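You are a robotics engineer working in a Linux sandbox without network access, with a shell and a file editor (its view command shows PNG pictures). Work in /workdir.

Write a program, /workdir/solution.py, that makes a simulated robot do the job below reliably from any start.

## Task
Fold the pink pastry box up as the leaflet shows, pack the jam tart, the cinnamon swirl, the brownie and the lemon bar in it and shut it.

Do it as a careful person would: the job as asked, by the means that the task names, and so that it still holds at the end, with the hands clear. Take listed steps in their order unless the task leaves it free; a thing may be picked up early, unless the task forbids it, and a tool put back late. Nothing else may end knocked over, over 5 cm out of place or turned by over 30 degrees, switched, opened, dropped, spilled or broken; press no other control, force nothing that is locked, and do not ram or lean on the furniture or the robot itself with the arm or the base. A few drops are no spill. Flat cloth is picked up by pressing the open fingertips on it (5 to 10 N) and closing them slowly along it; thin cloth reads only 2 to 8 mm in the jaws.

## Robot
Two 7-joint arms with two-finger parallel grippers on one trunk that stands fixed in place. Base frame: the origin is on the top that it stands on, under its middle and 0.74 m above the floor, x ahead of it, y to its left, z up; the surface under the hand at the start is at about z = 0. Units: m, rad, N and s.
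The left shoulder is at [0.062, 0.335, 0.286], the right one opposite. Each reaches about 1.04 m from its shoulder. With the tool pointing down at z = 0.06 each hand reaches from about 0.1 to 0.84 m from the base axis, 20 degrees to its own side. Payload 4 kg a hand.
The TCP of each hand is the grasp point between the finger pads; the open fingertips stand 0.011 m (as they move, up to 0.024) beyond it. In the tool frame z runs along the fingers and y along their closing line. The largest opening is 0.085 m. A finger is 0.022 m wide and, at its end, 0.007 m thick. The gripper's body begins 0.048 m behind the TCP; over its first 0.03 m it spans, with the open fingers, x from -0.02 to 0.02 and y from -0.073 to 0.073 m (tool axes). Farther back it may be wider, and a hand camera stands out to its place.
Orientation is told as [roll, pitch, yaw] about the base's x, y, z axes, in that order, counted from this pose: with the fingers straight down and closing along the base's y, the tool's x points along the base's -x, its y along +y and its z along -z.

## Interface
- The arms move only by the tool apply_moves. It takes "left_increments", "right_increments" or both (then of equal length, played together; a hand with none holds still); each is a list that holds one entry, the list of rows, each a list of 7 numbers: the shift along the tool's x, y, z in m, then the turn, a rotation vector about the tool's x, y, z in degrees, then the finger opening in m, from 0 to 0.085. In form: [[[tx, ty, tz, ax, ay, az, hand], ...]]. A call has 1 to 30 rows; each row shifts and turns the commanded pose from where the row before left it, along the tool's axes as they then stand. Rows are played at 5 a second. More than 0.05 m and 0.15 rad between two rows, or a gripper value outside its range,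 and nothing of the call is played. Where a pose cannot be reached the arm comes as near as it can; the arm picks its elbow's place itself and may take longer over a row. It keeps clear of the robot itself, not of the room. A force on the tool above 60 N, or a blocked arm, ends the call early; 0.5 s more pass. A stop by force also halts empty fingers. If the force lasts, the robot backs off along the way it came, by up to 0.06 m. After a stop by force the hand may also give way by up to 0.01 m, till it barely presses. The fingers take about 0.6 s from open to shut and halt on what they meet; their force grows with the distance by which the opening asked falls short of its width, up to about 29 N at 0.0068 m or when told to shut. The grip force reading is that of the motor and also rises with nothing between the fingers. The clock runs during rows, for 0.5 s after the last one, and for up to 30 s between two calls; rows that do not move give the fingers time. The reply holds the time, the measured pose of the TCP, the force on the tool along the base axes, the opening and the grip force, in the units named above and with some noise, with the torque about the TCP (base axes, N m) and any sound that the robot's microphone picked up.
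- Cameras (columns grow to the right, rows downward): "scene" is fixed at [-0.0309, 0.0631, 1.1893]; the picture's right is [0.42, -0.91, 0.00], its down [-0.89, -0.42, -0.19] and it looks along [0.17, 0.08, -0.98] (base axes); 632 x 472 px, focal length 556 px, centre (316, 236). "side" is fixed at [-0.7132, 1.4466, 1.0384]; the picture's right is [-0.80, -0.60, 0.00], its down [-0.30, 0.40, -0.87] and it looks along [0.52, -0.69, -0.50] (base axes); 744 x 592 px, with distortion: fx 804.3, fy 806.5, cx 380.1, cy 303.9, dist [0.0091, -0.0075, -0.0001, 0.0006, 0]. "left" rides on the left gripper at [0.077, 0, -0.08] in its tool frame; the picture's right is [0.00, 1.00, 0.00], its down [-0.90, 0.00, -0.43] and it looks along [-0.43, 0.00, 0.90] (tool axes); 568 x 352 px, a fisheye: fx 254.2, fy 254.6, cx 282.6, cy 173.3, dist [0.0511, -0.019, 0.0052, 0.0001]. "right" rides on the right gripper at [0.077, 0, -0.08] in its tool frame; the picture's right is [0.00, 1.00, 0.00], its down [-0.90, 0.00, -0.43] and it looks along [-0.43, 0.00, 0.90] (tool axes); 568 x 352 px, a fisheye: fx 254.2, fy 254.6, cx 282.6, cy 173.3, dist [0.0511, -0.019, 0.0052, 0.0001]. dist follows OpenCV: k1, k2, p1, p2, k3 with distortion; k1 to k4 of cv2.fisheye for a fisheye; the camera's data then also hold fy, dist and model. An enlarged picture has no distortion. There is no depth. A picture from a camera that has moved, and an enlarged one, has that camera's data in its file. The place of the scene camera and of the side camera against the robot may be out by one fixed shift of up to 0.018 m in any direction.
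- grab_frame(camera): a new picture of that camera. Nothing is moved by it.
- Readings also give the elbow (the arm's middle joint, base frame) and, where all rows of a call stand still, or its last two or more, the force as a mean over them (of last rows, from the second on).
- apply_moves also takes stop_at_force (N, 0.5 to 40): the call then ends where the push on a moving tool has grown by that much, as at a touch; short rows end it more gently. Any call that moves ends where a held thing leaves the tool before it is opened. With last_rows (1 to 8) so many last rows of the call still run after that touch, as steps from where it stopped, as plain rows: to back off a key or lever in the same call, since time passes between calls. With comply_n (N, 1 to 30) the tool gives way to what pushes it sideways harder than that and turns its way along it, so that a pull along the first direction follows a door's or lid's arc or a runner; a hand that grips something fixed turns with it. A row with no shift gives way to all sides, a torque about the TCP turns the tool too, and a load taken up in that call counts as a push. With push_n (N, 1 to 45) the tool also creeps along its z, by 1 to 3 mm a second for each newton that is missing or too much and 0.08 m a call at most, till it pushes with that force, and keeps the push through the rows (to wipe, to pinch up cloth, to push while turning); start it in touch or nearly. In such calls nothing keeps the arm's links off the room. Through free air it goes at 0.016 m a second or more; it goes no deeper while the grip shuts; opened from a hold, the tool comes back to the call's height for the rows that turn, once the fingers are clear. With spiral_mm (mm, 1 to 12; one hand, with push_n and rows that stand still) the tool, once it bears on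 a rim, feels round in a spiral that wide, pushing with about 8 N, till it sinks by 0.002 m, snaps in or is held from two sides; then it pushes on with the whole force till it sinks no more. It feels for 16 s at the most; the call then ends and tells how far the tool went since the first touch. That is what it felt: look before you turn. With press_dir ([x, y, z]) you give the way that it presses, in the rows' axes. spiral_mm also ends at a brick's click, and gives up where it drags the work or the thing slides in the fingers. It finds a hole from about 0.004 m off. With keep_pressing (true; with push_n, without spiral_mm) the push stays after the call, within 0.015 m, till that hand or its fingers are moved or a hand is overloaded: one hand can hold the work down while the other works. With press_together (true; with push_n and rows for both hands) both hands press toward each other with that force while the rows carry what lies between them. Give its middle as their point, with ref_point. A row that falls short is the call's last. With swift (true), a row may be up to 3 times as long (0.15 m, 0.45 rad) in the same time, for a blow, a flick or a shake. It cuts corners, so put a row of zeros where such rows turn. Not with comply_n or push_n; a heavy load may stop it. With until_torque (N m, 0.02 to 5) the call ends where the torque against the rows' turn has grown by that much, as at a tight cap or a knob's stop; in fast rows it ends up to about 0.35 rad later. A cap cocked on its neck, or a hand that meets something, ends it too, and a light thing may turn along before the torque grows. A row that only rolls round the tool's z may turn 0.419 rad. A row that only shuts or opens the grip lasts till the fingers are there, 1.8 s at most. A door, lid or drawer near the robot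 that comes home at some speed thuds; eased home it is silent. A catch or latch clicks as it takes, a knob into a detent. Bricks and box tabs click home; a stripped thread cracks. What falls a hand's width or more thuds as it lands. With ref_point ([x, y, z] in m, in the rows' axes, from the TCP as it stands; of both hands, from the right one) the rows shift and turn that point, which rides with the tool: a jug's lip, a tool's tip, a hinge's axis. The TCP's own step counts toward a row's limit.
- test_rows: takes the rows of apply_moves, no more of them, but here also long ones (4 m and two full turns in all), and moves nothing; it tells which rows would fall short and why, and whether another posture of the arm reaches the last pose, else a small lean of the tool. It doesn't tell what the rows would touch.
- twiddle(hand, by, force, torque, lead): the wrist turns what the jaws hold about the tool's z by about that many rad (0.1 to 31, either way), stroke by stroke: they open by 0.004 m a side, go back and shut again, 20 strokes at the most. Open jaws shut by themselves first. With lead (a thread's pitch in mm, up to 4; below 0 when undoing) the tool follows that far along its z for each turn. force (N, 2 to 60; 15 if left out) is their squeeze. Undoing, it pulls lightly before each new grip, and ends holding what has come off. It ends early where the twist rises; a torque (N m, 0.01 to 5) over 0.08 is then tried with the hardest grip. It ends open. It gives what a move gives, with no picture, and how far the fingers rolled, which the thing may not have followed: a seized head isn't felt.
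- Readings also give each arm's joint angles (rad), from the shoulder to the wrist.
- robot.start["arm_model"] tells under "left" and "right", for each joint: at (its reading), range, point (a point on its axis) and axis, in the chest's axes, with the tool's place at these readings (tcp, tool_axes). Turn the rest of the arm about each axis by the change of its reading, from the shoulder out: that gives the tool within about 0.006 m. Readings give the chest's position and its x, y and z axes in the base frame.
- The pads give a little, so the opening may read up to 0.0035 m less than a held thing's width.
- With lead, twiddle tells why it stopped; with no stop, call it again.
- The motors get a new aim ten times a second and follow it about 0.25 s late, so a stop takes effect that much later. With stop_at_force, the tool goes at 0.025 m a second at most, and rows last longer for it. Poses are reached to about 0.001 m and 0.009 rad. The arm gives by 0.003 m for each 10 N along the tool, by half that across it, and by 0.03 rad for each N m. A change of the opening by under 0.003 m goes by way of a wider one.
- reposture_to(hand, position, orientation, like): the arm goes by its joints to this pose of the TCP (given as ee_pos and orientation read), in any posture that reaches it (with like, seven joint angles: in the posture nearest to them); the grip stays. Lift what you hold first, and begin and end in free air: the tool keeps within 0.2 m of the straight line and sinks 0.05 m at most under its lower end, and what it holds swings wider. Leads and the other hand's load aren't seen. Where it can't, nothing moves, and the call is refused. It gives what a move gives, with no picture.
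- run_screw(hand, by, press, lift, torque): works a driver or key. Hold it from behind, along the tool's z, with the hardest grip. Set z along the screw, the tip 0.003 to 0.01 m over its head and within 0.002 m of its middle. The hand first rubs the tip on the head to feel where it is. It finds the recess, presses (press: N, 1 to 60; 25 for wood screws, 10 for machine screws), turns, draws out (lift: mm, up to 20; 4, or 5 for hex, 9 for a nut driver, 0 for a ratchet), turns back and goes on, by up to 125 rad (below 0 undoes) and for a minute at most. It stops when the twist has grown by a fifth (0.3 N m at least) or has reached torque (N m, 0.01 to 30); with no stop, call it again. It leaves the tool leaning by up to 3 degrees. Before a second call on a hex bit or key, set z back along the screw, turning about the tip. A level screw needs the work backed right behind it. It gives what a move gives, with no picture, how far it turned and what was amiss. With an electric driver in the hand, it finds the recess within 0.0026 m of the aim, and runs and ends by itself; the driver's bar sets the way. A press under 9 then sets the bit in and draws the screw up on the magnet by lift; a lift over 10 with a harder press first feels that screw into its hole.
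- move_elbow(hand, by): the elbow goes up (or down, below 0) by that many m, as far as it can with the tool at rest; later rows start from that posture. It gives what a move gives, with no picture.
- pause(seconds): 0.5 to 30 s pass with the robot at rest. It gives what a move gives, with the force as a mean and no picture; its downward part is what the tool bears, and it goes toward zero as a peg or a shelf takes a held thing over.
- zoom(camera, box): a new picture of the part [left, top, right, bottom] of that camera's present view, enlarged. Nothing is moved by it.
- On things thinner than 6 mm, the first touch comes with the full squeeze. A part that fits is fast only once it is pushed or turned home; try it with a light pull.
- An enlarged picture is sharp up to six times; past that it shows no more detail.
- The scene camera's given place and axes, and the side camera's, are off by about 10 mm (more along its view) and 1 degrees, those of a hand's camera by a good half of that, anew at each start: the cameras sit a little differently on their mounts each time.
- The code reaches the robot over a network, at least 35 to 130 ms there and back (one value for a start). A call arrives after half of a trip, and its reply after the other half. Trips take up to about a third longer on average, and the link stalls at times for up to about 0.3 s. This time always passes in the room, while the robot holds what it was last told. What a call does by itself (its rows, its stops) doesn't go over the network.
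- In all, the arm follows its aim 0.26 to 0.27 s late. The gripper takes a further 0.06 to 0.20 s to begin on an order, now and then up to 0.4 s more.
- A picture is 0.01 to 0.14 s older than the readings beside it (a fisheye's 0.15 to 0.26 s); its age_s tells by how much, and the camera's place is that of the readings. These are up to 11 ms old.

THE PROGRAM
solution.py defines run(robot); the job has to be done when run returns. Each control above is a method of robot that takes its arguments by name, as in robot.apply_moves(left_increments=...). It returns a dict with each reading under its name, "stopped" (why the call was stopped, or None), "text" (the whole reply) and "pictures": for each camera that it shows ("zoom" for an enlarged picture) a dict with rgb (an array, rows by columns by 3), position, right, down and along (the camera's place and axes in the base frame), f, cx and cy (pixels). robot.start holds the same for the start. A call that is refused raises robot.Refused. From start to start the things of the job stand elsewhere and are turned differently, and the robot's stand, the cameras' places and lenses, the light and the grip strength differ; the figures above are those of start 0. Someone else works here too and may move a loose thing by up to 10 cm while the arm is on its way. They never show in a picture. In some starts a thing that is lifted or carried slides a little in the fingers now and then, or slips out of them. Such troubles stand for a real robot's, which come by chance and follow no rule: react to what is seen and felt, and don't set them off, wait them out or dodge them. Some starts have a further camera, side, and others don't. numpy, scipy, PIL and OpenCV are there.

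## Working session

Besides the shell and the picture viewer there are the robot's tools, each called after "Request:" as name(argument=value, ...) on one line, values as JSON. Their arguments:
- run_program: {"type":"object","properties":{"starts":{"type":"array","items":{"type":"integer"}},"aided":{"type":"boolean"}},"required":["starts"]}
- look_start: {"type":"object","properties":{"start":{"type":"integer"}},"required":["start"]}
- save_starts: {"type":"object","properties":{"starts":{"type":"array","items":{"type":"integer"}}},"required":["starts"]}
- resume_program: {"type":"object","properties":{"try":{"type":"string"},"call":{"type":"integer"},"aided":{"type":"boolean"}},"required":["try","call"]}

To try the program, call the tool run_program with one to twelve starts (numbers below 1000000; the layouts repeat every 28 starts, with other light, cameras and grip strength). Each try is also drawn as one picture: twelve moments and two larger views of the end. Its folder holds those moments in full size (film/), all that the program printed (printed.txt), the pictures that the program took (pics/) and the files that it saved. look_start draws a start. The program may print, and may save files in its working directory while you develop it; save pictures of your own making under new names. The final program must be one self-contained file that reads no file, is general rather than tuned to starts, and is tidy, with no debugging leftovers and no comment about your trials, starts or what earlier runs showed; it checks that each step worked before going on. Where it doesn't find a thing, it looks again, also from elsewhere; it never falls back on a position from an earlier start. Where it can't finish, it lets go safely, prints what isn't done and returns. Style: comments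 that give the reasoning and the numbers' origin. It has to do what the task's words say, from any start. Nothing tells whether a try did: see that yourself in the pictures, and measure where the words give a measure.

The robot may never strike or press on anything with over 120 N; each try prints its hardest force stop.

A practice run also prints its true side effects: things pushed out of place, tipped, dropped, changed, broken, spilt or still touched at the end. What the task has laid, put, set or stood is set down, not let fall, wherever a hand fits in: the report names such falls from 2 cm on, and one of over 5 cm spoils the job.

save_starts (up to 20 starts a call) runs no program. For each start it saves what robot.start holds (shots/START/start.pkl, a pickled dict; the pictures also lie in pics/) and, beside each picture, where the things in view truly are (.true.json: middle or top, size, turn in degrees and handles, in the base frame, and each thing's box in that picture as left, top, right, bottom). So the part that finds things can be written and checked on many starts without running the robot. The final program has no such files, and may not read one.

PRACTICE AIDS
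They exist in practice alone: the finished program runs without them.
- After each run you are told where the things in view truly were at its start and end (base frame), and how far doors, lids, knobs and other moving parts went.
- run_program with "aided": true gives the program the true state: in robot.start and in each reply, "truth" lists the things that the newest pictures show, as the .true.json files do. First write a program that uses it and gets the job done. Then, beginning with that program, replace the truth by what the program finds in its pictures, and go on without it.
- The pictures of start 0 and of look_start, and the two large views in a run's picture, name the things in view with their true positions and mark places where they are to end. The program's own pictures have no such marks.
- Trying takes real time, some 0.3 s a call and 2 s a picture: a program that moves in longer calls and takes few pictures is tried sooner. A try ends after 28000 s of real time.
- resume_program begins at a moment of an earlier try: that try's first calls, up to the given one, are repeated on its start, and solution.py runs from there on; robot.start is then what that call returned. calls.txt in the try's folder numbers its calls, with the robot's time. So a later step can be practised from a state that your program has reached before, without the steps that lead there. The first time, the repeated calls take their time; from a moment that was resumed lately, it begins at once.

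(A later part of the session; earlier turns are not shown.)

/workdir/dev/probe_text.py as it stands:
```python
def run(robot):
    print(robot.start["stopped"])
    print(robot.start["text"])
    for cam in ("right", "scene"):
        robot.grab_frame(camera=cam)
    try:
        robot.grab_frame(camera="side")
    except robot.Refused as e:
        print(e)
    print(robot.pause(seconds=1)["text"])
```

Request:
resume_program(try="078_start349", call=309)

```text
start 349: the program ran to its end; ended at 680 s after 4 calls; force stops 1, the hardest at 60 N; side effects: pastry box is still touched; pastry box flap is still touched; picture: runs/079_start349/film.png
truly, at the start (base frame, m): pink pastry box middle [0.289, 0.04, 0.001], turned -66.0 degrees; jam tart middle [0.324, -0.26, 0.017], turned 139.0 degrees; pink pastry box inside top [0.29, 0.041, 0.002], turned -66.0 degrees; cinnamon swirl middle [0.258, -0.208, 0.017], turned 179.0 degrees; brownie middle [0.261, -0.33, 0.017], turned 147.0 degrees; lemon bar middle [0.197, -0.277, 0.017], turned 59.0 degrees; pink pastry box right back ear middle [0.418, -0.02, 0.001], turned to 0.0 degrees (shut 90.0, open 0.0); pink pastry box right side middle [0.333, -0.059, 0.001], turned to -0.0 degrees (shut 90.0, open 0.0); pink pastry box back wall middle [0.375, 0.078, 0.001], turned to -0.0 degrees (shut 90.0, open 0.0); pink pastry box right lid wing middle [0.5, 0.027, 0.001], turned to 0.0 degrees (shut 90.0, open 0.0); pink pastry box right front ear middle [0.247, -0.097, 0.001], turned to -0.0 degrees (shut 90.0, open 0.0); pink pastry box lid middle [0.458, 0.115, 0.001], turned to 0.0 degrees (shut 90.0, open 0.0); pink pastry box front wall middle [0.203, 0.002, 0.001], turned to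 -0.0 degrees (shut 90.0, open 0.0); pink pastry box wall top middle [0.176, -0.01, 0.001], turned to -0.0 degrees (shut 90.0, open 0.0); pink pastry box left back ear middle [0.33, 0.176, 0.001], turned to 0.0 degrees (shut 90.0, open 0.0); pink pastry box left side middle [0.245, 0.139, 0.001], turned to -0.0 degrees (shut 90.0, open 0.0)
truly, at the end (base frame, m): pink pastry box middle [0.337, 0.059, 0.001], turned -145.0 degrees; jam tart middle [0.324, -0.26, 0.017], turned 139.0 degrees; pink pastry box inside top [0.337, 0.058, 0.002], turned -145.0 degrees; cinnamon swirl middle [0.258, -0.208, 0.017], turned 179.0 degrees; brownie middle [0.261, -0.33, 0.017], turned 147.0 degrees; lemon bar middle [0.197, -0.277, 0.017], turned 59.0 degrees; pink pastry box lid flap middle [0.478, -0.145, 0.028], turned to 88.2 degrees (shut 90.0, open 0.0); pink pastry box inner wall middle [0.301, 0.111, 0.028], turned to 88.1 degrees (shut 90.0, open 0.0); pink pastry box front wall middle [0.299, 0.115, 0.028], turned to 89.5 degrees (shut 90.0, open 0.0); pink pastry box wall top middle [0.3, 0.113, 0.055], turned to 91.1 degrees (shut 90.0, open 0.0); pink pastry box lid middle [0.442, -0.092, 0.003], turned to 1.8 degrees (shut 90.0, open 0.0); pink pastry box left front ear middle [0.343, 0.142, 0.028], turned to 89.6 degrees (shut 90.0, open 0.0); pink pastry box left side middle [0.404, 0.106, 0.028], turned to 89.3 degrees (shut 90.0, open 0.0); pink pastry box right front ear middle [0.257, 0.083, 0.028], turned to 89.6 degrees (shut 90.0, open 0.0); pink pastry box right side middle [0.27, 0.013, 0.028], turned to 89.8 degrees (shut 90.0, open 0.0); pink pastry box left back ear middle [0.417, 0.035, 0.028], turned to 88.6 degrees (shut 90.0, open 0.0)
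truly, parts that move: pink pastry box right back ear turns from 90 (shut) to 0 (open) degrees: 0 at the start, -14.7 to 154.4 on the way, 91.5 at the end; pink pastry box right side turns from 90 (shut) to 0 (open) degrees: -0 at the start, -0 to 145 on the way, 89.8 at the end; pink pastry box back wall turns from 90 (shut) to 0 (open) degrees: -0 at the start, -0.1 to 0.8 on the way, 0.1 at the end; pink pastry box right lid wing turns from 90 (shut) to 0 (open) degrees: 0 at the start, 0 to 0.2 on the way, 0.1 at the end; pink pastry box right front ear turns from 90 (shut) to 0 (open) degrees: -0 at the start, -14.7 to 143.1 on the way, 89.6 at the end; pink pastry box lid turns from 90 (shut) to 0 (open) degrees: 0 at the start, -0.2 to 1.9 on the way, 1.8 at the end; pink pastry box front wall turns from 90 (shut) to 0 (open) degrees: -0 at the start, -0.1 to 90.5 on the way, 89.5 at the end; pink pastry box wall top turns from 90 (shut) to 0 (open) degrees: -0 at the start, -0 to 100.3 on the way, 91.1 at the end
stopped in row 9 (left hand): the force on the tool passed its limit at 60 N (the readings are from after the stop); the commanded pose is now the measured one
clock: 678.5
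left_ee_pos: [0.3364, 0.0665, 0.0276]
left_orientation: [0.0, -0.208, -1.756]
left_force: [0.4, -1.5, 2.3]
left_ft_torque: [0.08, -0.01, 0.01]
left_gripper_width: 0.0
left_gripper_force: 16.2
left_joint angles: [0.529, 0.632, -0.103, 2.173, -0.476, 0.284, -1.541]
left_elbow: [0.2772, 0.2095, 0.6227]
right_ee_pos: [0.4775, -0.1446, 0.0422]
right_orientation: [0.002, 0.005, -2.54]
right_force: [-0.7, 0.9, 0.4]
right_ft_torque: [0.08, -0.01, 0.06]
right_gripper_width: 0.0021
right_gripper_force: 18.9
right_joint angles: [0.202, 0.735, -0.323, 1.806, 0.36, 0.653, -0.133]
right_elbow: [0.3357, -0.2806, 0.6001]
right joints allow a turn about the tool's z of: [4.189, -3.84]
chest position: [-0.0001, 0.0001, 0.2858]
chest axes: [[1.0, 0.0, 0.0], [0.0, 1.0, 0.0], [0.0, 0.0, 1.0]]
stops so far: 1, the hardest at 60 N
stopped in row 9 (left hand): the force on the tool passed its limit at 60 N (the readings are from after the stop); the commanded pose is now the measured one
clock: 680.4
left_ee_pos: [0.3364, 0.0664, 0.0276]
left_orientation: [0.0, -0.208, -1.756]
left_force: [-0.1, 1.0, 1.5]
left_mean force: [0.24, 0.21, 1.16]
left_ft_torque: [0.03, 0.0, -0.03]
left_gripper_width: 0.0
left_gripper_force: 16.0
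left_joint angles: [0.529, 0.632, -0.103, 2.173, -0.476, 0.283, -1.541]
left_elbow: [0.2772, 0.2095, 0.6227]
right_ee_pos: [0.4774, -0.1448, 0.042]
right_orientation: [0.002, 0.005, -2.54]
right_force: [0.0, -0.1, 0.2]
right_mean force: [-0.24, 0.35, 0.22]
right_ft_torque: [0.04, 0.01, 0.08]
right_gripper_width: 0.0021
right_gripper_force: 19.5
right_joint angles: [0.202, 0.735, -0.323, 1.806, 0.361, 0.653, -0.133]
right_elbow: [0.3357, -0.2806, 0.6001]
chest position: [-0.0001, 0.0001, 0.2858]
chest axes: [[1.0, 0.0, 0.0], [0.0, 1.0, 0.0], [0.0, 0.0, 1.0]]
stops so far: 1, the hardest at 60 N
```

```bash
cd /workdir && cp solution.py dev/probe_text.py && cp dev/solution_077.py solution.py
```

```text
(no output)
```

```bash
cd /workdir && ls runs/079_start349/pics runs/079_start349/film | tail -30
```

```text
runs/079_start349/film:
00_0s.png
01_34s.png
02_65s.png
03_97s.png
04_128s.png
05_161s.png
06_220s.png
07_284s.png
08_355s.png
09_447s.png
10_589s.png
11_680s.png

runs/079_start349/pics:
356_right.json
356_right.png
357_scene.json
357_scene.png
358_side.json
358_side.png
```

View /workdir/runs/079_start349/film.png

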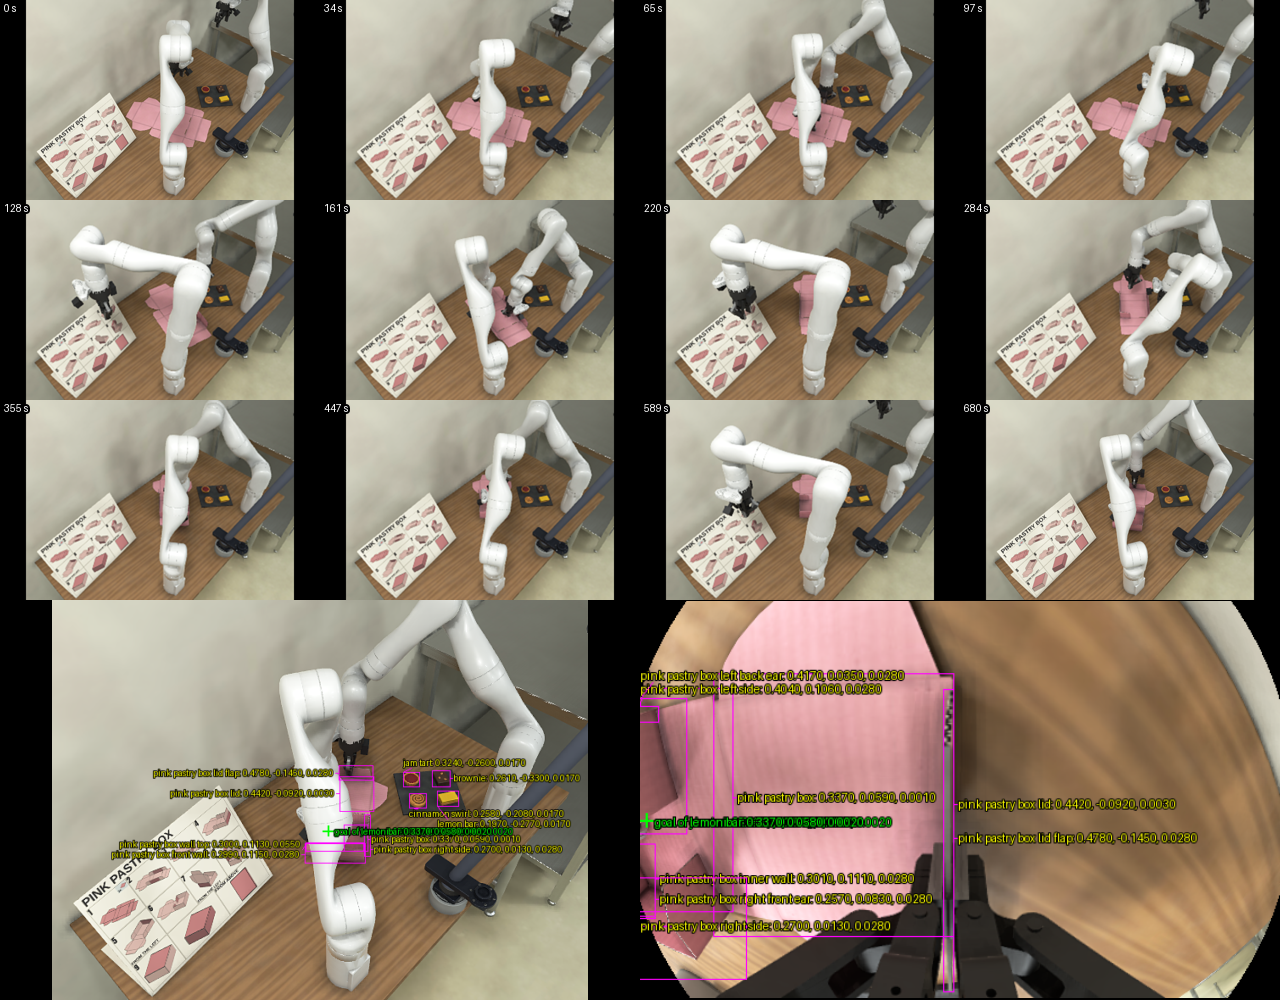

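```bash
cd /workdir && cmp solution.py dev/solution_077.py && cat src/?_*.py | cmp - solution.py && echo "final build in place" && grep -l "passed its limit" runs/*/printed.txt 2>/dev/null | tail -20
```

```text
final build in place
runs/079_start349/printed.txt
```

Request:
run_program(starts=[360,361,362,363,364,365,366,367,368,369,370,377], aided=false)

```text
start 360: the program ran to its end; ended at 1206 s after 540 calls; force stops 0; side effects: none; picture: runs/080_start360/film.png
truly, at the start (base frame, m): pink pastry box middle [0.306, -0.23, 0.001], turned -84.0 degrees; jam tart middle [0.229, -0.588, 0.017], turned 118.0 degrees; pink pastry box inside top [0.308, -0.23, 0.002], turned -84.0 degrees; cinnamon swirl middle [0.186, -0.516, 0.017], turned 158.0 degrees; brownie middle [0.145, -0.631, 0.017], turned 126.0 degrees; lemon bar middle [0.104, -0.559, 0.017], turned 38.0 degrees; pink pastry box left lid wing middle [0.483, -0.113, 0.001], turned to 0.0 degrees (shut 90.0, open 0.0); pink pastry box lid flap middle [0.576, -0.202, 0.001], turned to 0.0 degrees (shut 90.0, open 0.0); pink pastry box lid middle [0.49, -0.211, 0.001], turned to 0.0 degrees (shut 90.0, open 0.0); pink pastry box left back ear middle [0.388, -0.113, 0.001], turned to 0.0 degrees (shut 90.0, open 0.0); serving slate middle [0.167, -0.574, 0.004], turned 118.0 degrees; pink pastry box back wall middle [0.4, -0.22, 0.001], turned to -0.0 degrees (shut 90.0, open 0.0); pink pastry box right lid wing middle [0.504, -0.308, 0.001], turned to 0.0 degrees (shut 90.0, open 0.0); pink pastry box left side middle [0.295, -0.123, 0.001], turned to -0.0 degrees (shut 90.0, open 0.0); pink pastry box right back ear middle [0.411, -0.327, 0.001], turned to 0.0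 degrees (shut 90.0, open 0.0); pink pastry box left front ear middle [0.202, -0.133, 0.001], turned to -0.0 degrees (shut 90.0, open 0.0)
truly, at the end (base frame, m): pink pastry box middle [0.394, -0.301, 0.001], turned -23.0 degrees; jam tart middle [0.441, -0.285, 0.011], turned -47.0 degrees; pink pastry box inside top [0.395, -0.3, 0.002], turned -23.0 degrees; cinnamon swirl middle [0.391, -0.262, 0.011], turned 111.0 degrees; lemon bar middle [0.409, -0.325, 0.011], turned -47.0 degrees; pink pastry box lid middle [0.396, -0.296, 0.055], turned to 92.5 degrees (shut 90.0, open 0.0); pink pastry box left lid wing middle [0.324, -0.268, 0.034], turned to 90.4 degrees (shut 90.0, open 0.0); pink pastry box left back ear middle [0.372, -0.22, 0.028], turned to 89.5 degrees (shut 90.0, open 0.0); pink pastry box wall top middle [0.368, -0.361, 0.055], turned to 89.9 degrees (shut 90.0, open 0.0); pink pastry box back wall middle [0.421, -0.238, 0.028], turned to 87.8 degrees (shut 90.0, open 0.0); pink pastry box left side middle [0.319, -0.269, 0.028], turned to 89.4 degrees (shut 90.0, open 0.0); pink pastry box right back ear middle [0.468, -0.262, 0.028], turned to 89.5 degrees (shut 90.0, open 0.0); pink pastry box lid flap middle [0.371, -0.355, 0.032], turned to 87.4 degrees (shut 90.0, open 0.0); pink pastry box left front ear middle [0.321, -0.34, 0.028], turned to 89.6 degrees (shut 90.0, open 0.0); pink pastry box right lid wing middle [0.466, -0.33, 0.034], turned to 90.2 degrees (shut 90.0, open 0.0); pink pastry box inner wall middle [0.369, -0.358, 0.028], turned to 89.3 degrees (shut 90.0, open 0.0)
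truly, parts that move: pink pastry box left lid wing turns from 90 (shut) to 0 (open) degrees: 0 at the start, 0 to 153.5 on the way, 90.4 at the end; pink pastry box lid flap turns from 90 (shut) to 0 (open) degrees: 0 at the start, -2 to 117.3 on the way, 87.4 at the end; pink pastry box lid turns from 90 (shut) to 0 (open) degrees: 0 at the start, -0.6 to 92.5 on the way, 92.5 at the end; pink pastry box left back ear turns from 90 (shut) to 0 (open) degrees: 0 at the start, -14.7 to 151.6 on the way, 89.5 at the end; pink pastry box back wall turns from 90 (shut) to 0 (open) degrees: -0 at the start, -0.4 to 90.5 on the way, 87.8 at the end; pink pastry box right lid wing turns from 90 (shut) to 0 (open) degrees: 0 at the start, 0 to 153.7 on the way, 90.2 at the end; pink pastry box left side turns from 90 (shut) to 0 (open) degrees: -0 at the start, -0 to 145 on the way, 89.4 at the end; pink pastry box right back ear turns from 90 (shut) to 0 (open) degrees: 0 at the start, -6.4 to 153.6 on the way, 89.5 at the end
The box is folded, packed and shut.

start 361: the program ran to its end; ended at 1278 s after 575 calls; force stops 0; side effects: none; picture: runs/080_start361/film.png
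truly, at the start (base frame, m): pink pastry box middle [0.116, -0.166, 0.001], turned 10.0 degrees; jam tart middle [0.171, -0.569, 0.017], turned -42.0 degrees; pink pastry box inside top [0.116, -0.165, 0.002], turned 10.0 degrees; cinnamon swirl middle [0.235, -0.622, 0.017], turned -2.0 degrees; brownie middle [0.235, -0.5, 0.017], turned -34.0 degrees; lemon bar middle [0.298, -0.555, 0.017], turned -122.0 degrees; pink pastry box right back ear middle [0.207, -0.056, 0.001], turned to 0.0 degrees (shut 90.0, open 0.0); pastry box leaflet middle [0.498, 0.184, 0.133], turned -96.0 degrees; pink pastry box right side middle [0.223, -0.148, 0.001], turned to -0.0 degrees (shut 90.0, open 0.0); pink pastry box right lid wing middle [0.181, 0.036, 0.001], turned to 0.0 degrees (shut 90.0, open 0.0); pink pastry box right front ear middle [0.238, -0.24, 0.001], turned to -0.0 degrees (shut 90.0, open 0.0); serving slate middle [0.234, -0.561, 0.004], turned -42.0 degrees; pink pastry box back wall middle [0.1, -0.073, 0.001], turned to -0.0 degrees (shut 90.0, open 0.0); pink pastry box lid middle [0.085, 0.016, 0.001], turned to 0.0 degrees (shut 90.0, open 0.0); pink pastry box front wall middle [0.132, -0.259, 0.001], turned to -0.0 degrees (shut 90.0, open 0.0); pink pastry box lid flap middle [0.071, 0.102, 0.001], turned to 0.0 degrees (shut 90.0, open 0.0)
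truly, at the end (base frame, m): pink pastry box middle [0.189, -0.149, 0.001], turned -90.0 degrees; jam tart middle [0.218, -0.184, 0.011], turned 146.0 degrees; cinnamon swirl middle [0.223, -0.13, 0.011], turned -1.0 degrees; brownie middle [0.175, -0.114, 0.011], turned 72.0 degrees; lemon bar middle [0.171, -0.176, 0.011], turned 66.0 degrees; pink pastry box wall top middle [0.124, -0.149, 0.055], turned to 89.4 degrees (shut 90.0, open 0.0); pink pastry box lid middle [0.194, -0.149, 0.054], turned to 93.2 degrees (shut 90.0, open 0.0); pink pastry box front wall middle [0.121, -0.149, 0.028], turned to 89.5 degrees (shut 90.0, open 0.0); pink pastry box lid flap middle [0.13, -0.149, 0.03], turned to 86.7 degrees (shut 90.0, open 0.0); pink pastry box inner wall middle [0.127, -0.149, 0.028], turned to 89.9 degrees (shut 90.0, open 0.0); pink pastry box left front ear middle [0.124, -0.097, 0.028], turned to 89.6 degrees (shut 90.0, open 0.0); pink pastry box right front ear middle [0.124, -0.201, 0.028], turned to 89.6 degrees (shut 90.0, open 0.0); pink pastry box back wall middle [0.257, -0.149, 0.028], turned to 87.8 degrees (shut 90.0, open 0.0); pink pastry box right back ear middle [0.254, -0.201, 0.028], turned to 89.5 degrees (shut 90.0, open 0.0); pink pastry box left back ear middle [0.254, -0.097, 0.028], turned to 89.5 degrees (shut 90.0, open 0.0); pink pastry box right lid wing middle [0.191, -0.226, 0.033], turned to 91.0 degrees (shut 90.0, open 0.0)
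truly, parts that move: pink pastry box right back ear turns from 90 (shut) to 0 (open) degrees: 0 at the start, -13.3 to 152.5 on the way, 89.5 at the end; pink pastry box right side turns from 90 (shut) to 0 (open) degrees: -0 at the start, -0 to 144.3 on the way, 90 at the end; pink pastry box right lid wing turns from 90 (shut) to 0 (open) degrees: 0 at the start, 0 to 153.7 on the way, 91 at the end; pink pastry box right front ear turns from 90 (shut) to 0 (open) degrees: -0 at the start, -13.3 to 144.9 on the way, 89.6 at the end; pink pastry box back wall turns from 90 (shut) to 0 (open) degrees: -0 at the start, -0.5 to 90.5 on the way, 87.8 at the end; pink pastry box lid turns from 90 (shut) to 0 (open) degrees: 0 at the start, -0.6 to 93.2 on the way, 93.2 at the end; pink pastry box front wall turns from 90 (shut) to 0 (open) degrees: -0 at the start, -0 to 90.9 on the way, 89.5 at the end; pink pastry box lid flap turns from 90 (shut) to 0 (open) degrees: 0 at the start, -2.2 to 119.2 on the way, 86.7 at the end
The box is folded, packed and shut.

start 362: the program ran to its end; ended at 1369 s after 609 calls; force stops 0; side effects: none; picture: runs/080_start362/film.png
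truly, at the start (base frame, m): pink pastry box middle [0.168, 0.149, 0.001], turned 47.0 degrees; jam tart middle [0.257, -0.283, 0.017], turned 18.0 degrees; pink pastry box inside top [0.167, 0.15, 0.002], turned 47.0 degrees; cinnamon swirl middle [0.336, -0.254, 0.017], turned 58.0 degrees; brownie middle [0.231, -0.193, 0.017], turned 26.0 degrees; lemon bar middle [0.309, -0.166, 0.017], turned -62.0 degrees; pink pastry box inner wall middle [0.28, 0.046, 0.001], turned to -0.0 degrees (shut 90.0, open 0.0); pink pastry box right front ear middle [0.31, 0.165, 0.001], turned to -0.0 degrees (shut 90.0, open 0.0); pink pastry box wall top middle [0.259, 0.066, 0.001], turned to -0.0 degrees (shut 90.0, open 0.0); pink pastry box front wall middle [0.237, 0.086, 0.001], turned to -0.0 degrees (shut 90.0, open 0.0); pastry box leaflet middle [0.44, 0.361, 0.133], turned -83.0 degrees; serving slate middle [0.283, -0.225, 0.004], turned 18.0 degrees; pink pastry box right side middle [0.241, 0.229, 0.001], turned to -0.0 degrees (shut 90.0, open 0.0); pink pastry box left front ear middle [0.164, 0.007, 0.001], turned to -0.0 degrees (shut 90.0, open 0.0); pink pastry box left side middle [0.095, 0.07, 0.001], turned to -0.0 degrees (shut 90.0, open 0.0); pink pastry box right back ear middle [0.172, 0.292, 0.001], turned to 0.0 degrees (shut 90.0, open 0.0)
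truly, at the end (base frame, m): pink pastry box middle [0.478, -0.116, 0.001], turned 178.0 degrees; jam tart middle [0.44, -0.145, 0.011], turned -166.0 degrees; pink pastry box inside top [0.478, -0.118, 0.002], turned 178.0 degrees; cinnamon swirl middle [0.494, -0.153, 0.011], turned 153.0 degrees; brownie middle [0.511, -0.105, 0.011], turned 161.0 degrees; lemon bar middle [0.45, -0.101, 0.011], turned -24.0 degrees; pink pastry box wall top middle [0.48, -0.051, 0.055], turned to 89.0 degrees (shut 90.0, open 0.0); pink pastry box lid flap middle [0.48, -0.058, 0.033], turned to 87.8 degrees (shut 90.0, open 0.0); pink pastry box front wall middle [0.48, -0.049, 0.028], turned to 89.5 degrees (shut 90.0, open 0.0); pink pastry box inner wall middle [0.48, -0.054, 0.028], turned to 90.2 degrees (shut 90.0, open 0.0); pink pastry box right front ear middle [0.428, -0.05, 0.028], turned to 89.6 degrees (shut 90.0, open 0.0); pink pastry box left front ear middle [0.532, -0.053, 0.028], turned to 89.6 degrees (shut 90.0, open 0.0); pink pastry box lid middle [0.478, -0.122, 0.055], turned to 92.0 degrees (shut 90.0, open 0.0); pink pastry box right lid wing middle [0.401, -0.116, 0.035], turned to 91.2 degrees (shut 90.0, open 0.0); pink pastry box left lid wing middle [0.556, -0.121, 0.035], turned to 89.1 degrees (shut 90.0, open 0.0); pink pastry box right side middle [0.397, -0.114, 0.028], turned to 89.8 degrees (shut 90.0, open 0.0)
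truly, parts that move: pink pastry box inner wall turns from 90 (shut) to 0 (open) degrees: -0 at the start, -0.4 to 106.6 on the way, 90.2 at the end; pink pastry box right front ear turns from 90 (shut) to 0 (open) degrees: -0 at the start, -19.6 to 146.6 on the way, 89.6 at the end; pink pastry box wall top turns from 90 (shut) to 0 (open) degrees: -0 at the start, -0 to 102.2 on the way, 89 at the end; pink pastry box front wall turns from 90 (shut) to 0 (open) degrees: -0 at the start, -0 to 90.9 on the way, 89.5 at the end; pink pastry box right side turns from 90 (shut) to 0 (open) degrees: -0 at the start, -0 to 146.2 on the way, 89.8 at the end; pink pastry box left front ear turns from 90 (shut) to 0 (open) degrees: -0 at the start, -4 to 142.5 on the way, 89.6 at the end; pink pastry box left side turns from 90 (shut) to 0 (open) degrees: -0 at the start, -0 to 139.6 on the way, 90 at the end; pink pastry box right back ear turns from 90 (shut) to 0 (open) degrees: 0 at the start, -19.5 to 154.7 on the way, 89.7 at the end
While trying to put up the sides: the right arm fell short.
The box is folded, packed and shut.

start 363: the program ran to its end; ended at 1273 s after 594 calls; force stops 0; side effects: none; picture: runs/080_start363/film.png
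truly, at the start (base frame, m): pink pastry box middle [0.17, 0.166, 0.001], turned -131.0 degrees; jam tart middle [0.099, -0.208, 0.017], turned 82.0 degrees; pink pastry box inside top [0.171, 0.165, 0.002], turned -131.0 degrees; cinnamon swirl middle [0.106, -0.125, 0.017], turned 122.0 degrees; brownie middle [0.006, -0.193, 0.017], turned 90.0 degrees; lemon bar middle [0.015, -0.111, 0.017], turned 2.0 degrees; pink pastry box lid flap middle [0.375, -0.012, 0.001], turned to 0.0 degrees (shut 90.0, open 0.0); pink pastry box left lid wing middle [0.377, 0.117, 0.001], turned to 0.0 degrees (shut 90.0, open 0.0); pink pastry box lid middle [0.31, 0.045, 0.001], turned to 0.0 degrees (shut 90.0, open 0.0); pink pastry box right lid wing middle [0.248, -0.032, 0.001], turned to 0.0 degrees (shut 90.0, open 0.0)
truly, at the end (base frame, m): pink pastry box middle [0.47, -0.014, 0.001], turned 178.0 degrees; jam tart middle [0.433, -0.041, 0.011], turned 100.0 degrees; pink pastry box inside top [0.47, -0.015, 0.002], turned 178.0 degrees; cinnamon swirl middle [0.487, -0.043, 0.011], turned -143.0 degrees; brownie middle [0.512, 0.0, 0.011], turned -20.0 degrees; lemon bar middle [0.442, 0.006, 0.011], turned 153.0 degrees; pink pastry box wall top middle [0.472, 0.051, 0.055], turned to 90.2 degrees (shut 90.0, open 0.0); pink pastry box lid flap middle [0.472, 0.045, 0.032], turned to 87.7 degrees (shut 90.0, open 0.0); pink pastry box front wall middle [0.472, 0.053, 0.028], turned to 89.5 degrees (shut 90.0, open 0.0); pink pastry box inner wall middle [0.472, 0.048, 0.028], turned to 89.1 degrees (shut 90.0, open 0.0); pink pastry box left front ear middle [0.524, 0.05, 0.028], turned to 89.6 degrees (shut 90.0, open 0.0); pink pastry box right front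 ear middle [0.42, 0.052, 0.028], turned to 89.6 degrees (shut 90.0, open 0.0); pink pastry box lid middle [0.47, -0.019, 0.055], turned to 92.1 degrees (shut 90.0, open 0.0); pink pastry box right lid wing middle [0.392, -0.014, 0.035], turned to 88.9 degrees (shut 90.0, open 0.0); pink pastry box right side middle [0.389, -0.012, 0.028], turned to 89.7 degrees (shut 90.0, open 0.0); pink pastry box left lid wing middle [0.547, -0.018, 0.035], turned to 91.2 degrees (shut 90.0, open 0.0)
truly, parts that move: pink pastry box lid flap turns from 90 (shut) to 0 (open) degrees: 0 at the start, -1.9 to 119.5 on the way, 87.7 at the end; pink pastry box left lid wing turns from 90 (shut) to 0 (open) degrees: 0 at the start, 0 to 154.1 on the way, 91.2 at the end; pink pastry box lid turns from 90 (shut) to 0 (open) degrees: 0 at the start, -0.7 to 92.5 on the way, 92.1 at the end; pink pastry box right lid wing turns from 90 (shut) to 0 (open) degrees: 0 at the start, 0 to 151 on the way, 88.9 at the end; pink pastry box back wall turns from 90 (shut) to 0 (open) degrees: -0 at the start, -0.1 to 90.5 on the way, 87.8 at the end; pink pastry box left back ear turns from 90 (shut) to 0 (open) degrees: 0 at the start, -16.4 to 152.4 on the way, 89.5 at the end; pink pastry box right back ear turns from 90 (shut) to 0 (open) degrees: 0 at the start, -12.2 to 152.7 on the way, 89.5 at the end; pink pastry box left side turns from 90 (shut) to 0 (open) degrees: -0 at the start, -0 to 145.2 on the way, 89.4 at the end
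While trying to pack the pastries: the pastry has slipped out of the left hand.
The box is folded, packed and shut.

start 364: the program ran to its end; ended at 1333 s after 594 calls; force stops 0; side effects: none; picture: runs/080_start364/film.png
truly, at the start (base frame, m): pink pastry box middle [0.113, 0.145, 0.001], turned -83.0 degrees; jam tart middle [0.214, -0.149, 0.017], turned -94.0 degrees; pink pastry box inside top [0.114, 0.145, 0.002], turned -83.0 degrees; cinnamon swirl middle [0.212, -0.233, 0.017], turned -54.0 degrees; brownie middle [0.308, -0.158, 0.017], turned -86.0 degrees; lemon bar middle [0.303, -0.241, 0.017], turned -174.0 degrees; serving slate middle [0.259, -0.195, 0.004], turned -94.0 degrees; pink pastry box right lid wing middle [0.312, 0.07, 0.001], turned to 0.0 degrees (shut 90.0, open 0.0); pink pastry box lid flap middle [0.382, 0.177, 0.001], turned to -0.0 degrees (shut 90.0, open 0.0)
truly, at the end (base frame, m): pink pastry box middle [0.412, 0.086, 0.001], turned -170.0 degrees; jam tart middle [0.38, 0.047, 0.011], turned 133.0 degrees; pink pastry box inside top [0.412, 0.084, 0.002], turned -170.0 degrees; cinnamon swirl middle [0.435, 0.057, 0.011], turned -48.0 degrees; brownie middle [0.442, 0.105, 0.011], turned -8.0 degrees; lemon bar middle [0.381, 0.096, 0.011], turned -14.0 degrees; pink pastry box wall top middle [0.4, 0.15, 0.055], turned to 89.6 degrees (shut 90.0, open 0.0); pink pastry box lid flap middle [0.401, 0.143, 0.031], turned to 87.2 degrees (shut 90.0, open 0.0); pink pastry box front wall middle [0.4, 0.152, 0.028], turned to 89.5 degrees (shut 90.0, open 0.0); pink pastry box inner wall middle [0.401, 0.147, 0.028], turned to 89.6 degrees (shut 90.0, open 0.0); pink pastry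 box left front ear middle [0.451, 0.159, 0.028], turned to 89.6 degrees (shut 90.0, open 0.0); pink pastry box right front ear middle [0.349, 0.14, 0.028], turned to 89.6 degrees (shut 90.0, open 0.0); pink pastry box lid middle [0.413, 0.08, 0.054], turned to 92.7 degrees (shut 90.0, open 0.0); pink pastry box right lid wing middle [0.336, 0.07, 0.034], turned to 90.1 degrees (shut 90.0, open 0.0); pink pastry box right side middle [0.332, 0.071, 0.028], turned to 89.5 degrees (shut 90.0, open 0.0); pink pastry box left lid wing middle [0.489, 0.097, 0.034], turned to 89.0 degrees (shut 90.0, open 0.0)
truly, parts that move: pink pastry box right lid wing turns from 90 (shut) to 0 (open) degrees: 0 at the start, 0 to 153.1 on the way, 90.1 at the end; pink pastry box lid flap turns from 90 (shut) to 0 (open) degrees: -0 at the start, -2.3 to 119.2 on the way, 87.2 at the end; pink pastry box lid turns from 90 (shut) to 0 (open) degrees: -0 at the start, -0.7 to 92.7 on the way, 92.7 at the end; pink pastry box back wall turns from 90 (shut) to 0 (open) degrees: -0 at the start, -0.3 to 90.5 on the way, 87.8 at the end; pink pastry box right back ear turns from 90 (shut) to 0 (open) degrees: 0 at the start, -12.4 to 152 on the way, 89.5 at the end; pink pastry box right side turns from 90 (shut) to 0 (open) degrees: -0 at the start, -0 to 143.9 on the way, 89.5 at the end; pink pastry box left lid wing turns from 90 (shut) to 0 (open) degrees: 0 at the start, 0 to 151 on the way, 89 at the end; pink pastry box left back ear turns from 90 (shut) to 0 (open) degrees: 0 at the start, -14.7 to 151.1 on the way, 89.5 at the end
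While trying to fold in the front ears: the right arm would fall short.
The box is folded, packed and shut.

start 365: the program ran to its end; ended at 1279 s after 568 calls; force stops 0; side effects: none; picture: runs/080_start365/film.png
truly, at the start (base frame, m): pink pastry box middle [0.118, -0.16, 0.001], turned 34.0 degrees; jam tart middle [0.264, -0.563, 0.017], turned 172.0 degrees; pink pastry box inside top [0.117, -0.159, 0.002], turned 34.0 degrees; cinnamon swirl middle [0.18, -0.555, 0.017], turned -148.0 degrees; brownie middle [0.248, -0.656, 0.017], turned 180.0 degrees; lemon bar middle [0.166, -0.646, 0.017], turned 92.0 degrees; serving slate middle [0.216, -0.604, 0.004], turned 172.0 degrees; pastry box leaflet middle [0.506, 0.181, 0.133], turned -87.0 degrees; pink pastry box right front ear middle [0.26, -0.179, 0.001], turned to -0.0 degrees (shut 90.0, open 0.0); pink pastry box right side middle [0.208, -0.1, 0.001], turned to -0.0 degrees (shut 90.0, open 0.0); pink pastry box right back ear middle [0.156, -0.023, 0.001], turned to 0.0 degrees (shut 90.0, open 0.0); pink pastry box front wall middle [0.17, -0.239, 0.001], turned to -0.0 degrees (shut 90.0, open 0.0); pink pastry box wall top middle [0.186, -0.263, 0.001], turned to -0.0 degrees (shut 90.0, open 0.0); pink pastry box inner wall middle [0.202, -0.287, 0.001], turned to -0.0 degrees (shut 90.0, open 0.0); pink pastry box right lid wing middle [0.096, 0.051, 0.001], turned to 0.0 degrees (shut 90.0, open 0.0)
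truly, at the end (base frame, m): pink pastry box middle [0.2, -0.147, 0.001], turned -90.0 degrees; jam tart middle [0.227, -0.184, 0.011], turned 99.0 degrees; cinnamon swirl middle [0.232, -0.127, 0.011], turned 119.0 degrees; brownie middle [0.185, -0.114, 0.011], turned 72.0 degrees; lemon bar middle [0.184, -0.173, 0.011], turned -115.0 degrees; pink pastry box wall top middle [0.135, -0.147, 0.055], turned to 89.0 degrees (shut 90.0, open 0.0); pink pastry box front wall middle [0.133, -0.146, 0.028], turned to 89.5 degrees (shut 90.0, open 0.0); pink pastry box lid middle [0.206, -0.147, 0.053], turned to 93.9 degrees (shut 90.0, open 0.0); pink pastry box inner wall middle [0.138, -0.147, 0.028], turned to 90.2 degrees (shut 90.0, open 0.0); pink pastry box lid flap middle [0.141, -0.147, 0.028], turned to 86.0 degrees (shut 90.0, open 0.0); pink pastry box right front ear middle [0.135, -0.198, 0.028], turned to 89.6 degrees (shut 90.0, open 0.0); pink pastry box right lid wing middle [0.202, -0.223, 0.032], turned to 93.3 degrees (shut 90.0, open 0.0); pink pastry box right back ear middle [0.265, -0.2, 0.028], turned to 89.5 degrees (shut 90.0, open 0.0); pink pastry box back wall middle [0.268, -0.148, 0.028], turned to 87.9 degrees (shut 90.0, open 0.0); pink pastry box right side middle [0.199, -0.228, 0.028], turned to 89.6 degrees (shut 90.0, open 0.0); pink pastry box left back ear middle [0.265, -0.095, 0.028], turned to 89.5 degrees (shut 90.0, open 0.0)
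truly, parts that move: pink pastry box right front ear turns from 90 (shut) to 0 (open) degrees: -0 at the start, -12.7 to 143.9 on the way, 89.6 at the end; pink pastry box right side turns from 90 (shut) to 0 (open) degrees: -0 at the start, -0 to 144 on the way, 89.6 at the end; pink pastry box right back ear turns from 90 (shut) to 0 (open) degrees: 0 at the start, -12.7 to 149.5 on the way, 89.5 at the end; pink pastry box front wall turns from 90 (shut) to 0 (open) degrees: -0 at the start, -0 to 91 on the way, 89.5 at the end; pink pastry box wall top turns from 90 (shut) to 0 (open) degrees: -0 at the start, -0 to 101.7 on the way, 89 at the end; pink pastry box inner wall turns from 90 (shut) to 0 (open) degrees: -0 at the start, -0 to 105.9 on the way, 90.2 at the end; pink pastry box right lid wing turns from 90 (shut) to 0 (open) degrees: 0 at the start, 0 to 157.9 on the way, 93.3 at the end; pink pastry box left front ear turns from 90 (shut) to 0 (open) degrees: -0 at the start, -16.3 to 143.1 on the way, 89.6 at the end
The box is folded, packed and shut.

start 366: the program ran to its end; ended at 1289 s after 574 calls; force stops 0; side effects: none; picture: runs/080_start366/film.png
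truly, at the start (base frame, m): pink pastry box middle [0.302, -0.317, 0.001], turned -97.0 degrees; jam tart middle [0.162, -0.609, 0.017], turned -85.0 degrees; pink pastry box inside top [0.303, -0.317, 0.002], turned -97.0 degrees; cinnamon swirl middle [0.174, -0.692, 0.017], turned -45.0 degrees; brownie middle [0.256, -0.602, 0.017], turned -77.0 degrees; lemon bar middle [0.266, -0.684, 0.017], turned -165.0 degrees; pastry box leaflet middle [0.472, 0.173, 0.133], turned -88.0 degrees; pink pastry box left lid wing middle [0.5, -0.242, 0.001], turned to 0.0 degrees (shut 90.0, open 0.0); pink pastry box left back ear middle [0.407, -0.221, 0.001], turned to 0.0 degrees (shut 90.0, open 0.0); serving slate middle [0.214, -0.646, 0.004], turned -85.0 degrees; pink pastry box lid flap middle [0.571, -0.349, 0.001], turned to 0.0 degrees (shut 90.0, open 0.0); pink pastry box lid middle [0.485, -0.339, 0.001], turned to 0.0 degrees (shut 90.0, open 0.0); pink pastry box left side middle [0.314, -0.21, 0.001], turned to -0.0 degrees (shut 90.0, open 0.0); pink pastry box back wall middle [0.395, -0.328, 0.001], turned to -0.0 degrees (shut 90.0, open 0.0); pink pastry box right front ear middle [0.196, -0.413, 0.001], turned to -0.0 degrees (shut 90.0, open 0.0)
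truly, at the end (base frame, m): pink pastry box middle [0.192, -0.145, 0.001], turned -97.0 degrees; jam tart middle [0.215, -0.184, 0.011], turned 156.0 degrees; pink pastry box inside top [0.193, -0.145, 0.002], turned -97.0 degrees; brownie middle [0.183, -0.109, 0.011], turned 65.0 degrees; lemon bar middle [0.173, -0.169, 0.011], turned 59.0 degrees; pink pastry box lid middle [0.197, -0.146, 0.054], turned to 93.2 degrees (shut 90.0, open 0.0); pink pastry box wall top middle [0.127, -0.138, 0.055], turned to 90.6 degrees (shut 90.0, open 0.0); pink pastry box back wall middle [0.26, -0.153, 0.028], turned to 87.9 degrees (shut 90.0, open 0.0); pink pastry box right back ear middle [0.25, -0.205, 0.028], turned to 90.1 degrees (shut 90.0, open 0.0); pink pastry box right lid wing middle [0.185, -0.222, 0.033], turned to 91.2 degrees (shut 90.0, open 0.0); pink pastry box left back ear middle [0.262, -0.101, 0.028], turned to 90.4 degrees (shut 90.0, open 0.0); pink pastry box left lid wing middle [0.204, -0.069, 0.033], turned to 92.0 degrees (shut 90.0, open 0.0); pink pastry box lid flap middle [0.134, -0.138, 0.03], turned to 86.7 degrees (shut 90.0, open 0.0); pink pastry box right side middle [0.182, -0.226, 0.028], turned to 89.7 degrees (shut 90.0, open 0.0); pink pastry box left side middle [0.202, -0.065, 0.028], turned to 90.3 degrees (shut 90.0, open 0.0); pink pastry box inner wall middle [0.13, -0.138, 0.028], turned to 88.6 degrees (shut 90.0, open 0.0)
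truly, parts that move: pink pastry box left lid wing turns from 90 (shut) to 0 (open) degrees: 0 at the start, 0 to 155.3 on the way, 92 at the end; pink pastry box left back ear turns from 90 (shut) to 0 (open) degrees: 0 at the start, -13.8 to 157.1 on the way, 90.4 at the end; pink pastry box lid flap turns from 90 (shut) to 0 (open) degrees: 0 at the start, -2.3 to 116.4 on the way, 86.7 at the end; pink pastry box lid turns from 90 (shut) to 0 (open) degrees: 0 at the start, -0.7 to 93.3 on the way, 93.2 at the end; pink pastry box left side turns from 90 (shut) to 0 (open) degrees: -0 at the start, -0 to 144.6 on the way, 90.3 at the end; pink pastry box back wall turns from 90 (shut) to 0 (open) degrees: -0 at the start, -0.6 to 90.5 on the way, 87.9 at the end; pink pastry box right front ear turns from 90 (shut) to 0 (open) degrees: -0 at the start, -12.1 to 142.9 on the way, 89.6 at the end; pink pastry box front wall turns from 90 (shut) to 0 (open) degrees: -0 at the start, -0.1 to 90.5 on the way, 89.5 at the end
The box is folded, packed and shut.

start 367: the program ran to its end; ended at 1202 s after 566 calls; force stops 0; side effects: none; picture: runs/080_start367/film.png
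truly, at the start (base frame, m): pink pastry box middle [0.12, 0.17, 0.001], turned -2.0 degrees; jam tart middle [0.312, -0.17, 0.017], turned -134.0 degrees; pink pastry box inside top [0.12, 0.171, 0.002], turned -2.0 degrees; cinnamon swirl middle [0.257, -0.234, 0.017], turned -94.0 degrees; brownie middle [0.378, -0.237, 0.017], turned -126.0 degrees; lemon bar middle [0.322, -0.298, 0.017], turned 146.0 degrees; serving slate middle [0.318, -0.234, 0.004], turned -134.0 degrees
truly, at the end (base frame, m): pink pastry box middle [0.211, -0.043, 0.001], turned -60.0 degrees; jam tart middle [0.254, -0.061, 0.011], turned 23.0 degrees; pink pastry box inside top [0.212, -0.042, 0.002], turned -60.0 degrees; cinnamon swirl middle [0.229, -0.009, 0.011], turned -58.0 degrees; brownie middle [0.182, -0.018, 0.011], turned -80.0 degrees; lemon bar middle [0.208, -0.075, 0.011], turned 97.0 degrees; pink pastry box wall top middle [0.154, -0.075, 0.055], turned to 88.4 degrees (shut 90.0, open 0.0); pink pastry box lid flap middle [0.16, -0.072, 0.032], turned to 87.4 degrees (shut 90.0, open 0.0); pink pastry box front wall middle [0.152, -0.076, 0.028], turned to 89.5 degrees (shut 90.0, open 0.0); pink pastry box inner wall middle [0.157, -0.073, 0.029], turned to 90.8 degrees (shut 90.0, open 0.0); pink pastry box left front ear middle [0.128, -0.03, 0.028], turned to 89.6 degrees (shut 90.0, open 0.0); pink pastry box right front ear middle [0.18, -0.12, 0.028], turned to 89.6 degrees (shut 90.0, open 0.0); pink pastry box lid middle [0.215, -0.04, 0.055], turned to 92.4 degrees (shut 90.0, open 0.0); pink pastry box left lid wing middle [0.174, 0.025, 0.034], turned to 91.2 degrees (shut 90.0, open 0.0); pink pastry box right lid wing middle [0.251, -0.109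, 0.034], turned to 90.7 degrees (shut 90.0, open 0.0); pink pastry box left side middle [0.17, 0.028, 0.028], turned to 89.4 degrees (shut 90.0, open 0.0)
truly, parts that move: pink pastry box right front ear turns from 90 (shut) to 0 (open) degrees: -0 at the start, -13 to 144.6 on the way, 89.6 at the end; pink pastry box right side turns from 90 (shut) to 0 (open) degrees: -0 at the start, -0 to 144.2 on the way, 89.4 at the end; pink pastry box front wall turns from 90 (shut) to 0 (open) degrees: -0 at the start, -0.1 to 91.1 on the way, 89.5 at the end; pink pastry box right back ear turns from 90 (shut) to 0 (open) degrees: 0 at the start, -13 to 153 on the way, 89.5 at the end; pink pastry box wall top turns from 90 (shut) to 0 (open) degrees: -0 at the start, -0 to 102.8 on the way, 88.4 at the end; pink pastry box inner wall turns from 90 (shut) to 0 (open) degrees: -0 at the start, -0.4 to 105.2 on the way, 90.8 at the end; pink pastry box back wall turns from 90 (shut) to 0 (open) degrees: -0 at the start, -0.2 to 90.5 on the way, 87.8 at the end; pink pastry box right lid wing turns from 90 (shut) to 0 (open) degrees: 0 at the start, 0 to 153.5 on the way, 90.7 at the end
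While trying to lock the inner wall: the right hand met something.
The box is folded, packed and shut.

start 368: the program ran to its end; ended at 1198 s after 551 calls; force stops 1, the hardest at 60 N; side effects: none; picture: runs/080_start368/film.png
truly, at the start (base frame, m): pink pastry box middle [0.197, 0.054, 0.001], turned -91.0 degrees; jam tart middle [0.215, -0.234, 0.017], turned -68.0 degrees; pink pastry box inside top [0.198, 0.054, 0.002], turned -91.0 degrees; cinnamon swirl middle [0.25, -0.31, 0.017], turned -28.0 degrees; brownie middle [0.302, -0.2, 0.017], turned -60.0 degrees; lemon bar middle [0.336, -0.276, 0.017], turned -148.0 degrees; pink pastry box right lid wing middle [0.384, -0.047, 0.001], turned to 0.0 degrees (shut 90.0, open 0.0); pink pastry box right back ear middle [0.289, -0.055, 0.001], turned to 0.0 degrees (shut 90.0, open 0.0); pink pastry box lid middle [0.382, 0.051, 0.001], turned to 0.0 degrees (shut 90.0, open 0.0); pink pastry box back wall middle [0.291, 0.053, 0.001], turned to -0.0 degrees (shut 90.0, open 0.0); pink pastry box lid flap middle [0.468, 0.05, 0.001], turned to 0.0 degrees (shut 90.0, open 0.0); pink pastry box right side middle [0.196, -0.054, 0.001], turned to -0.0 degrees (shut 90.0, open 0.0); pink pastry box left lid wing middle [0.386, 0.15, 0.001], turned to 0.0 degrees (shut 90.0, open 0.0); pink pastry box left back ear middle [0.292, 0.16, 0.001], turned to 0.0 degrees (shut 90.0, open 0.0); serving slate middle [0.275, -0.254, 0.004], turned -68.0 degrees; pink pastry box left side middle [0.198, 0.162, 0.001], turned to -0.0 degrees (shut 90.0, open 0.0)
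truly, at the end (base frame, m): pink pastry box middle [0.217, -0.024, 0.001], turned -61.0 degrees; jam tart middle [0.262, -0.042, 0.011], turned -11.0 degrees; pink pastry box inside top [0.218, -0.023, 0.002], turned -61.0 degrees; cinnamon swirl middle [0.235, 0.007, 0.011], turned 88.0 degrees; brownie middle [0.187, 0.0, 0.011], turned -79.0 degrees; lemon bar middle [0.215, -0.056, 0.011], turned -84.0 degrees; pink pastry box wall top middle [0.16, -0.056, 0.055], turned to 90.3 degrees (shut 90.0, open 0.0); pink pastry box lid flap middle [0.165, -0.053, 0.031], turned to 87.3 degrees (shut 90.0, open 0.0); pink pastry box front wall middle [0.158, -0.057, 0.028], turned to 89.5 degrees (shut 90.0, open 0.0); pink pastry box inner wall middle [0.162, -0.054, 0.028], turned to 88.9 degrees (shut 90.0, open 0.0); pink pastry box left front ear middle [0.135, -0.01, 0.028], turned to 89.6 degrees (shut 90.0, open 0.0); pink pastry box right front ear middle [0.185, -0.101, 0.028], turned to 89.6 degrees (shut 90.0, open 0.0); pink pastry box lid middle [0.221, -0.021, 0.055], turned to 92.6 degrees (shut 90.0, open 0.0); pink pastry box right lid wing middle [0.256, -0.09, 0.034], turned to 92.3 degrees (shut 90.0, open 0.0); pink pastry box right side middle [0.256, -0.095, 0.028], turned to 89.5 degrees (shut 90.0, open 0.0); pink pastry box left lid wing middle [0.181, 0.044, 0.034], turned to 92.2 degrees (shut 90.0, open 0.0)
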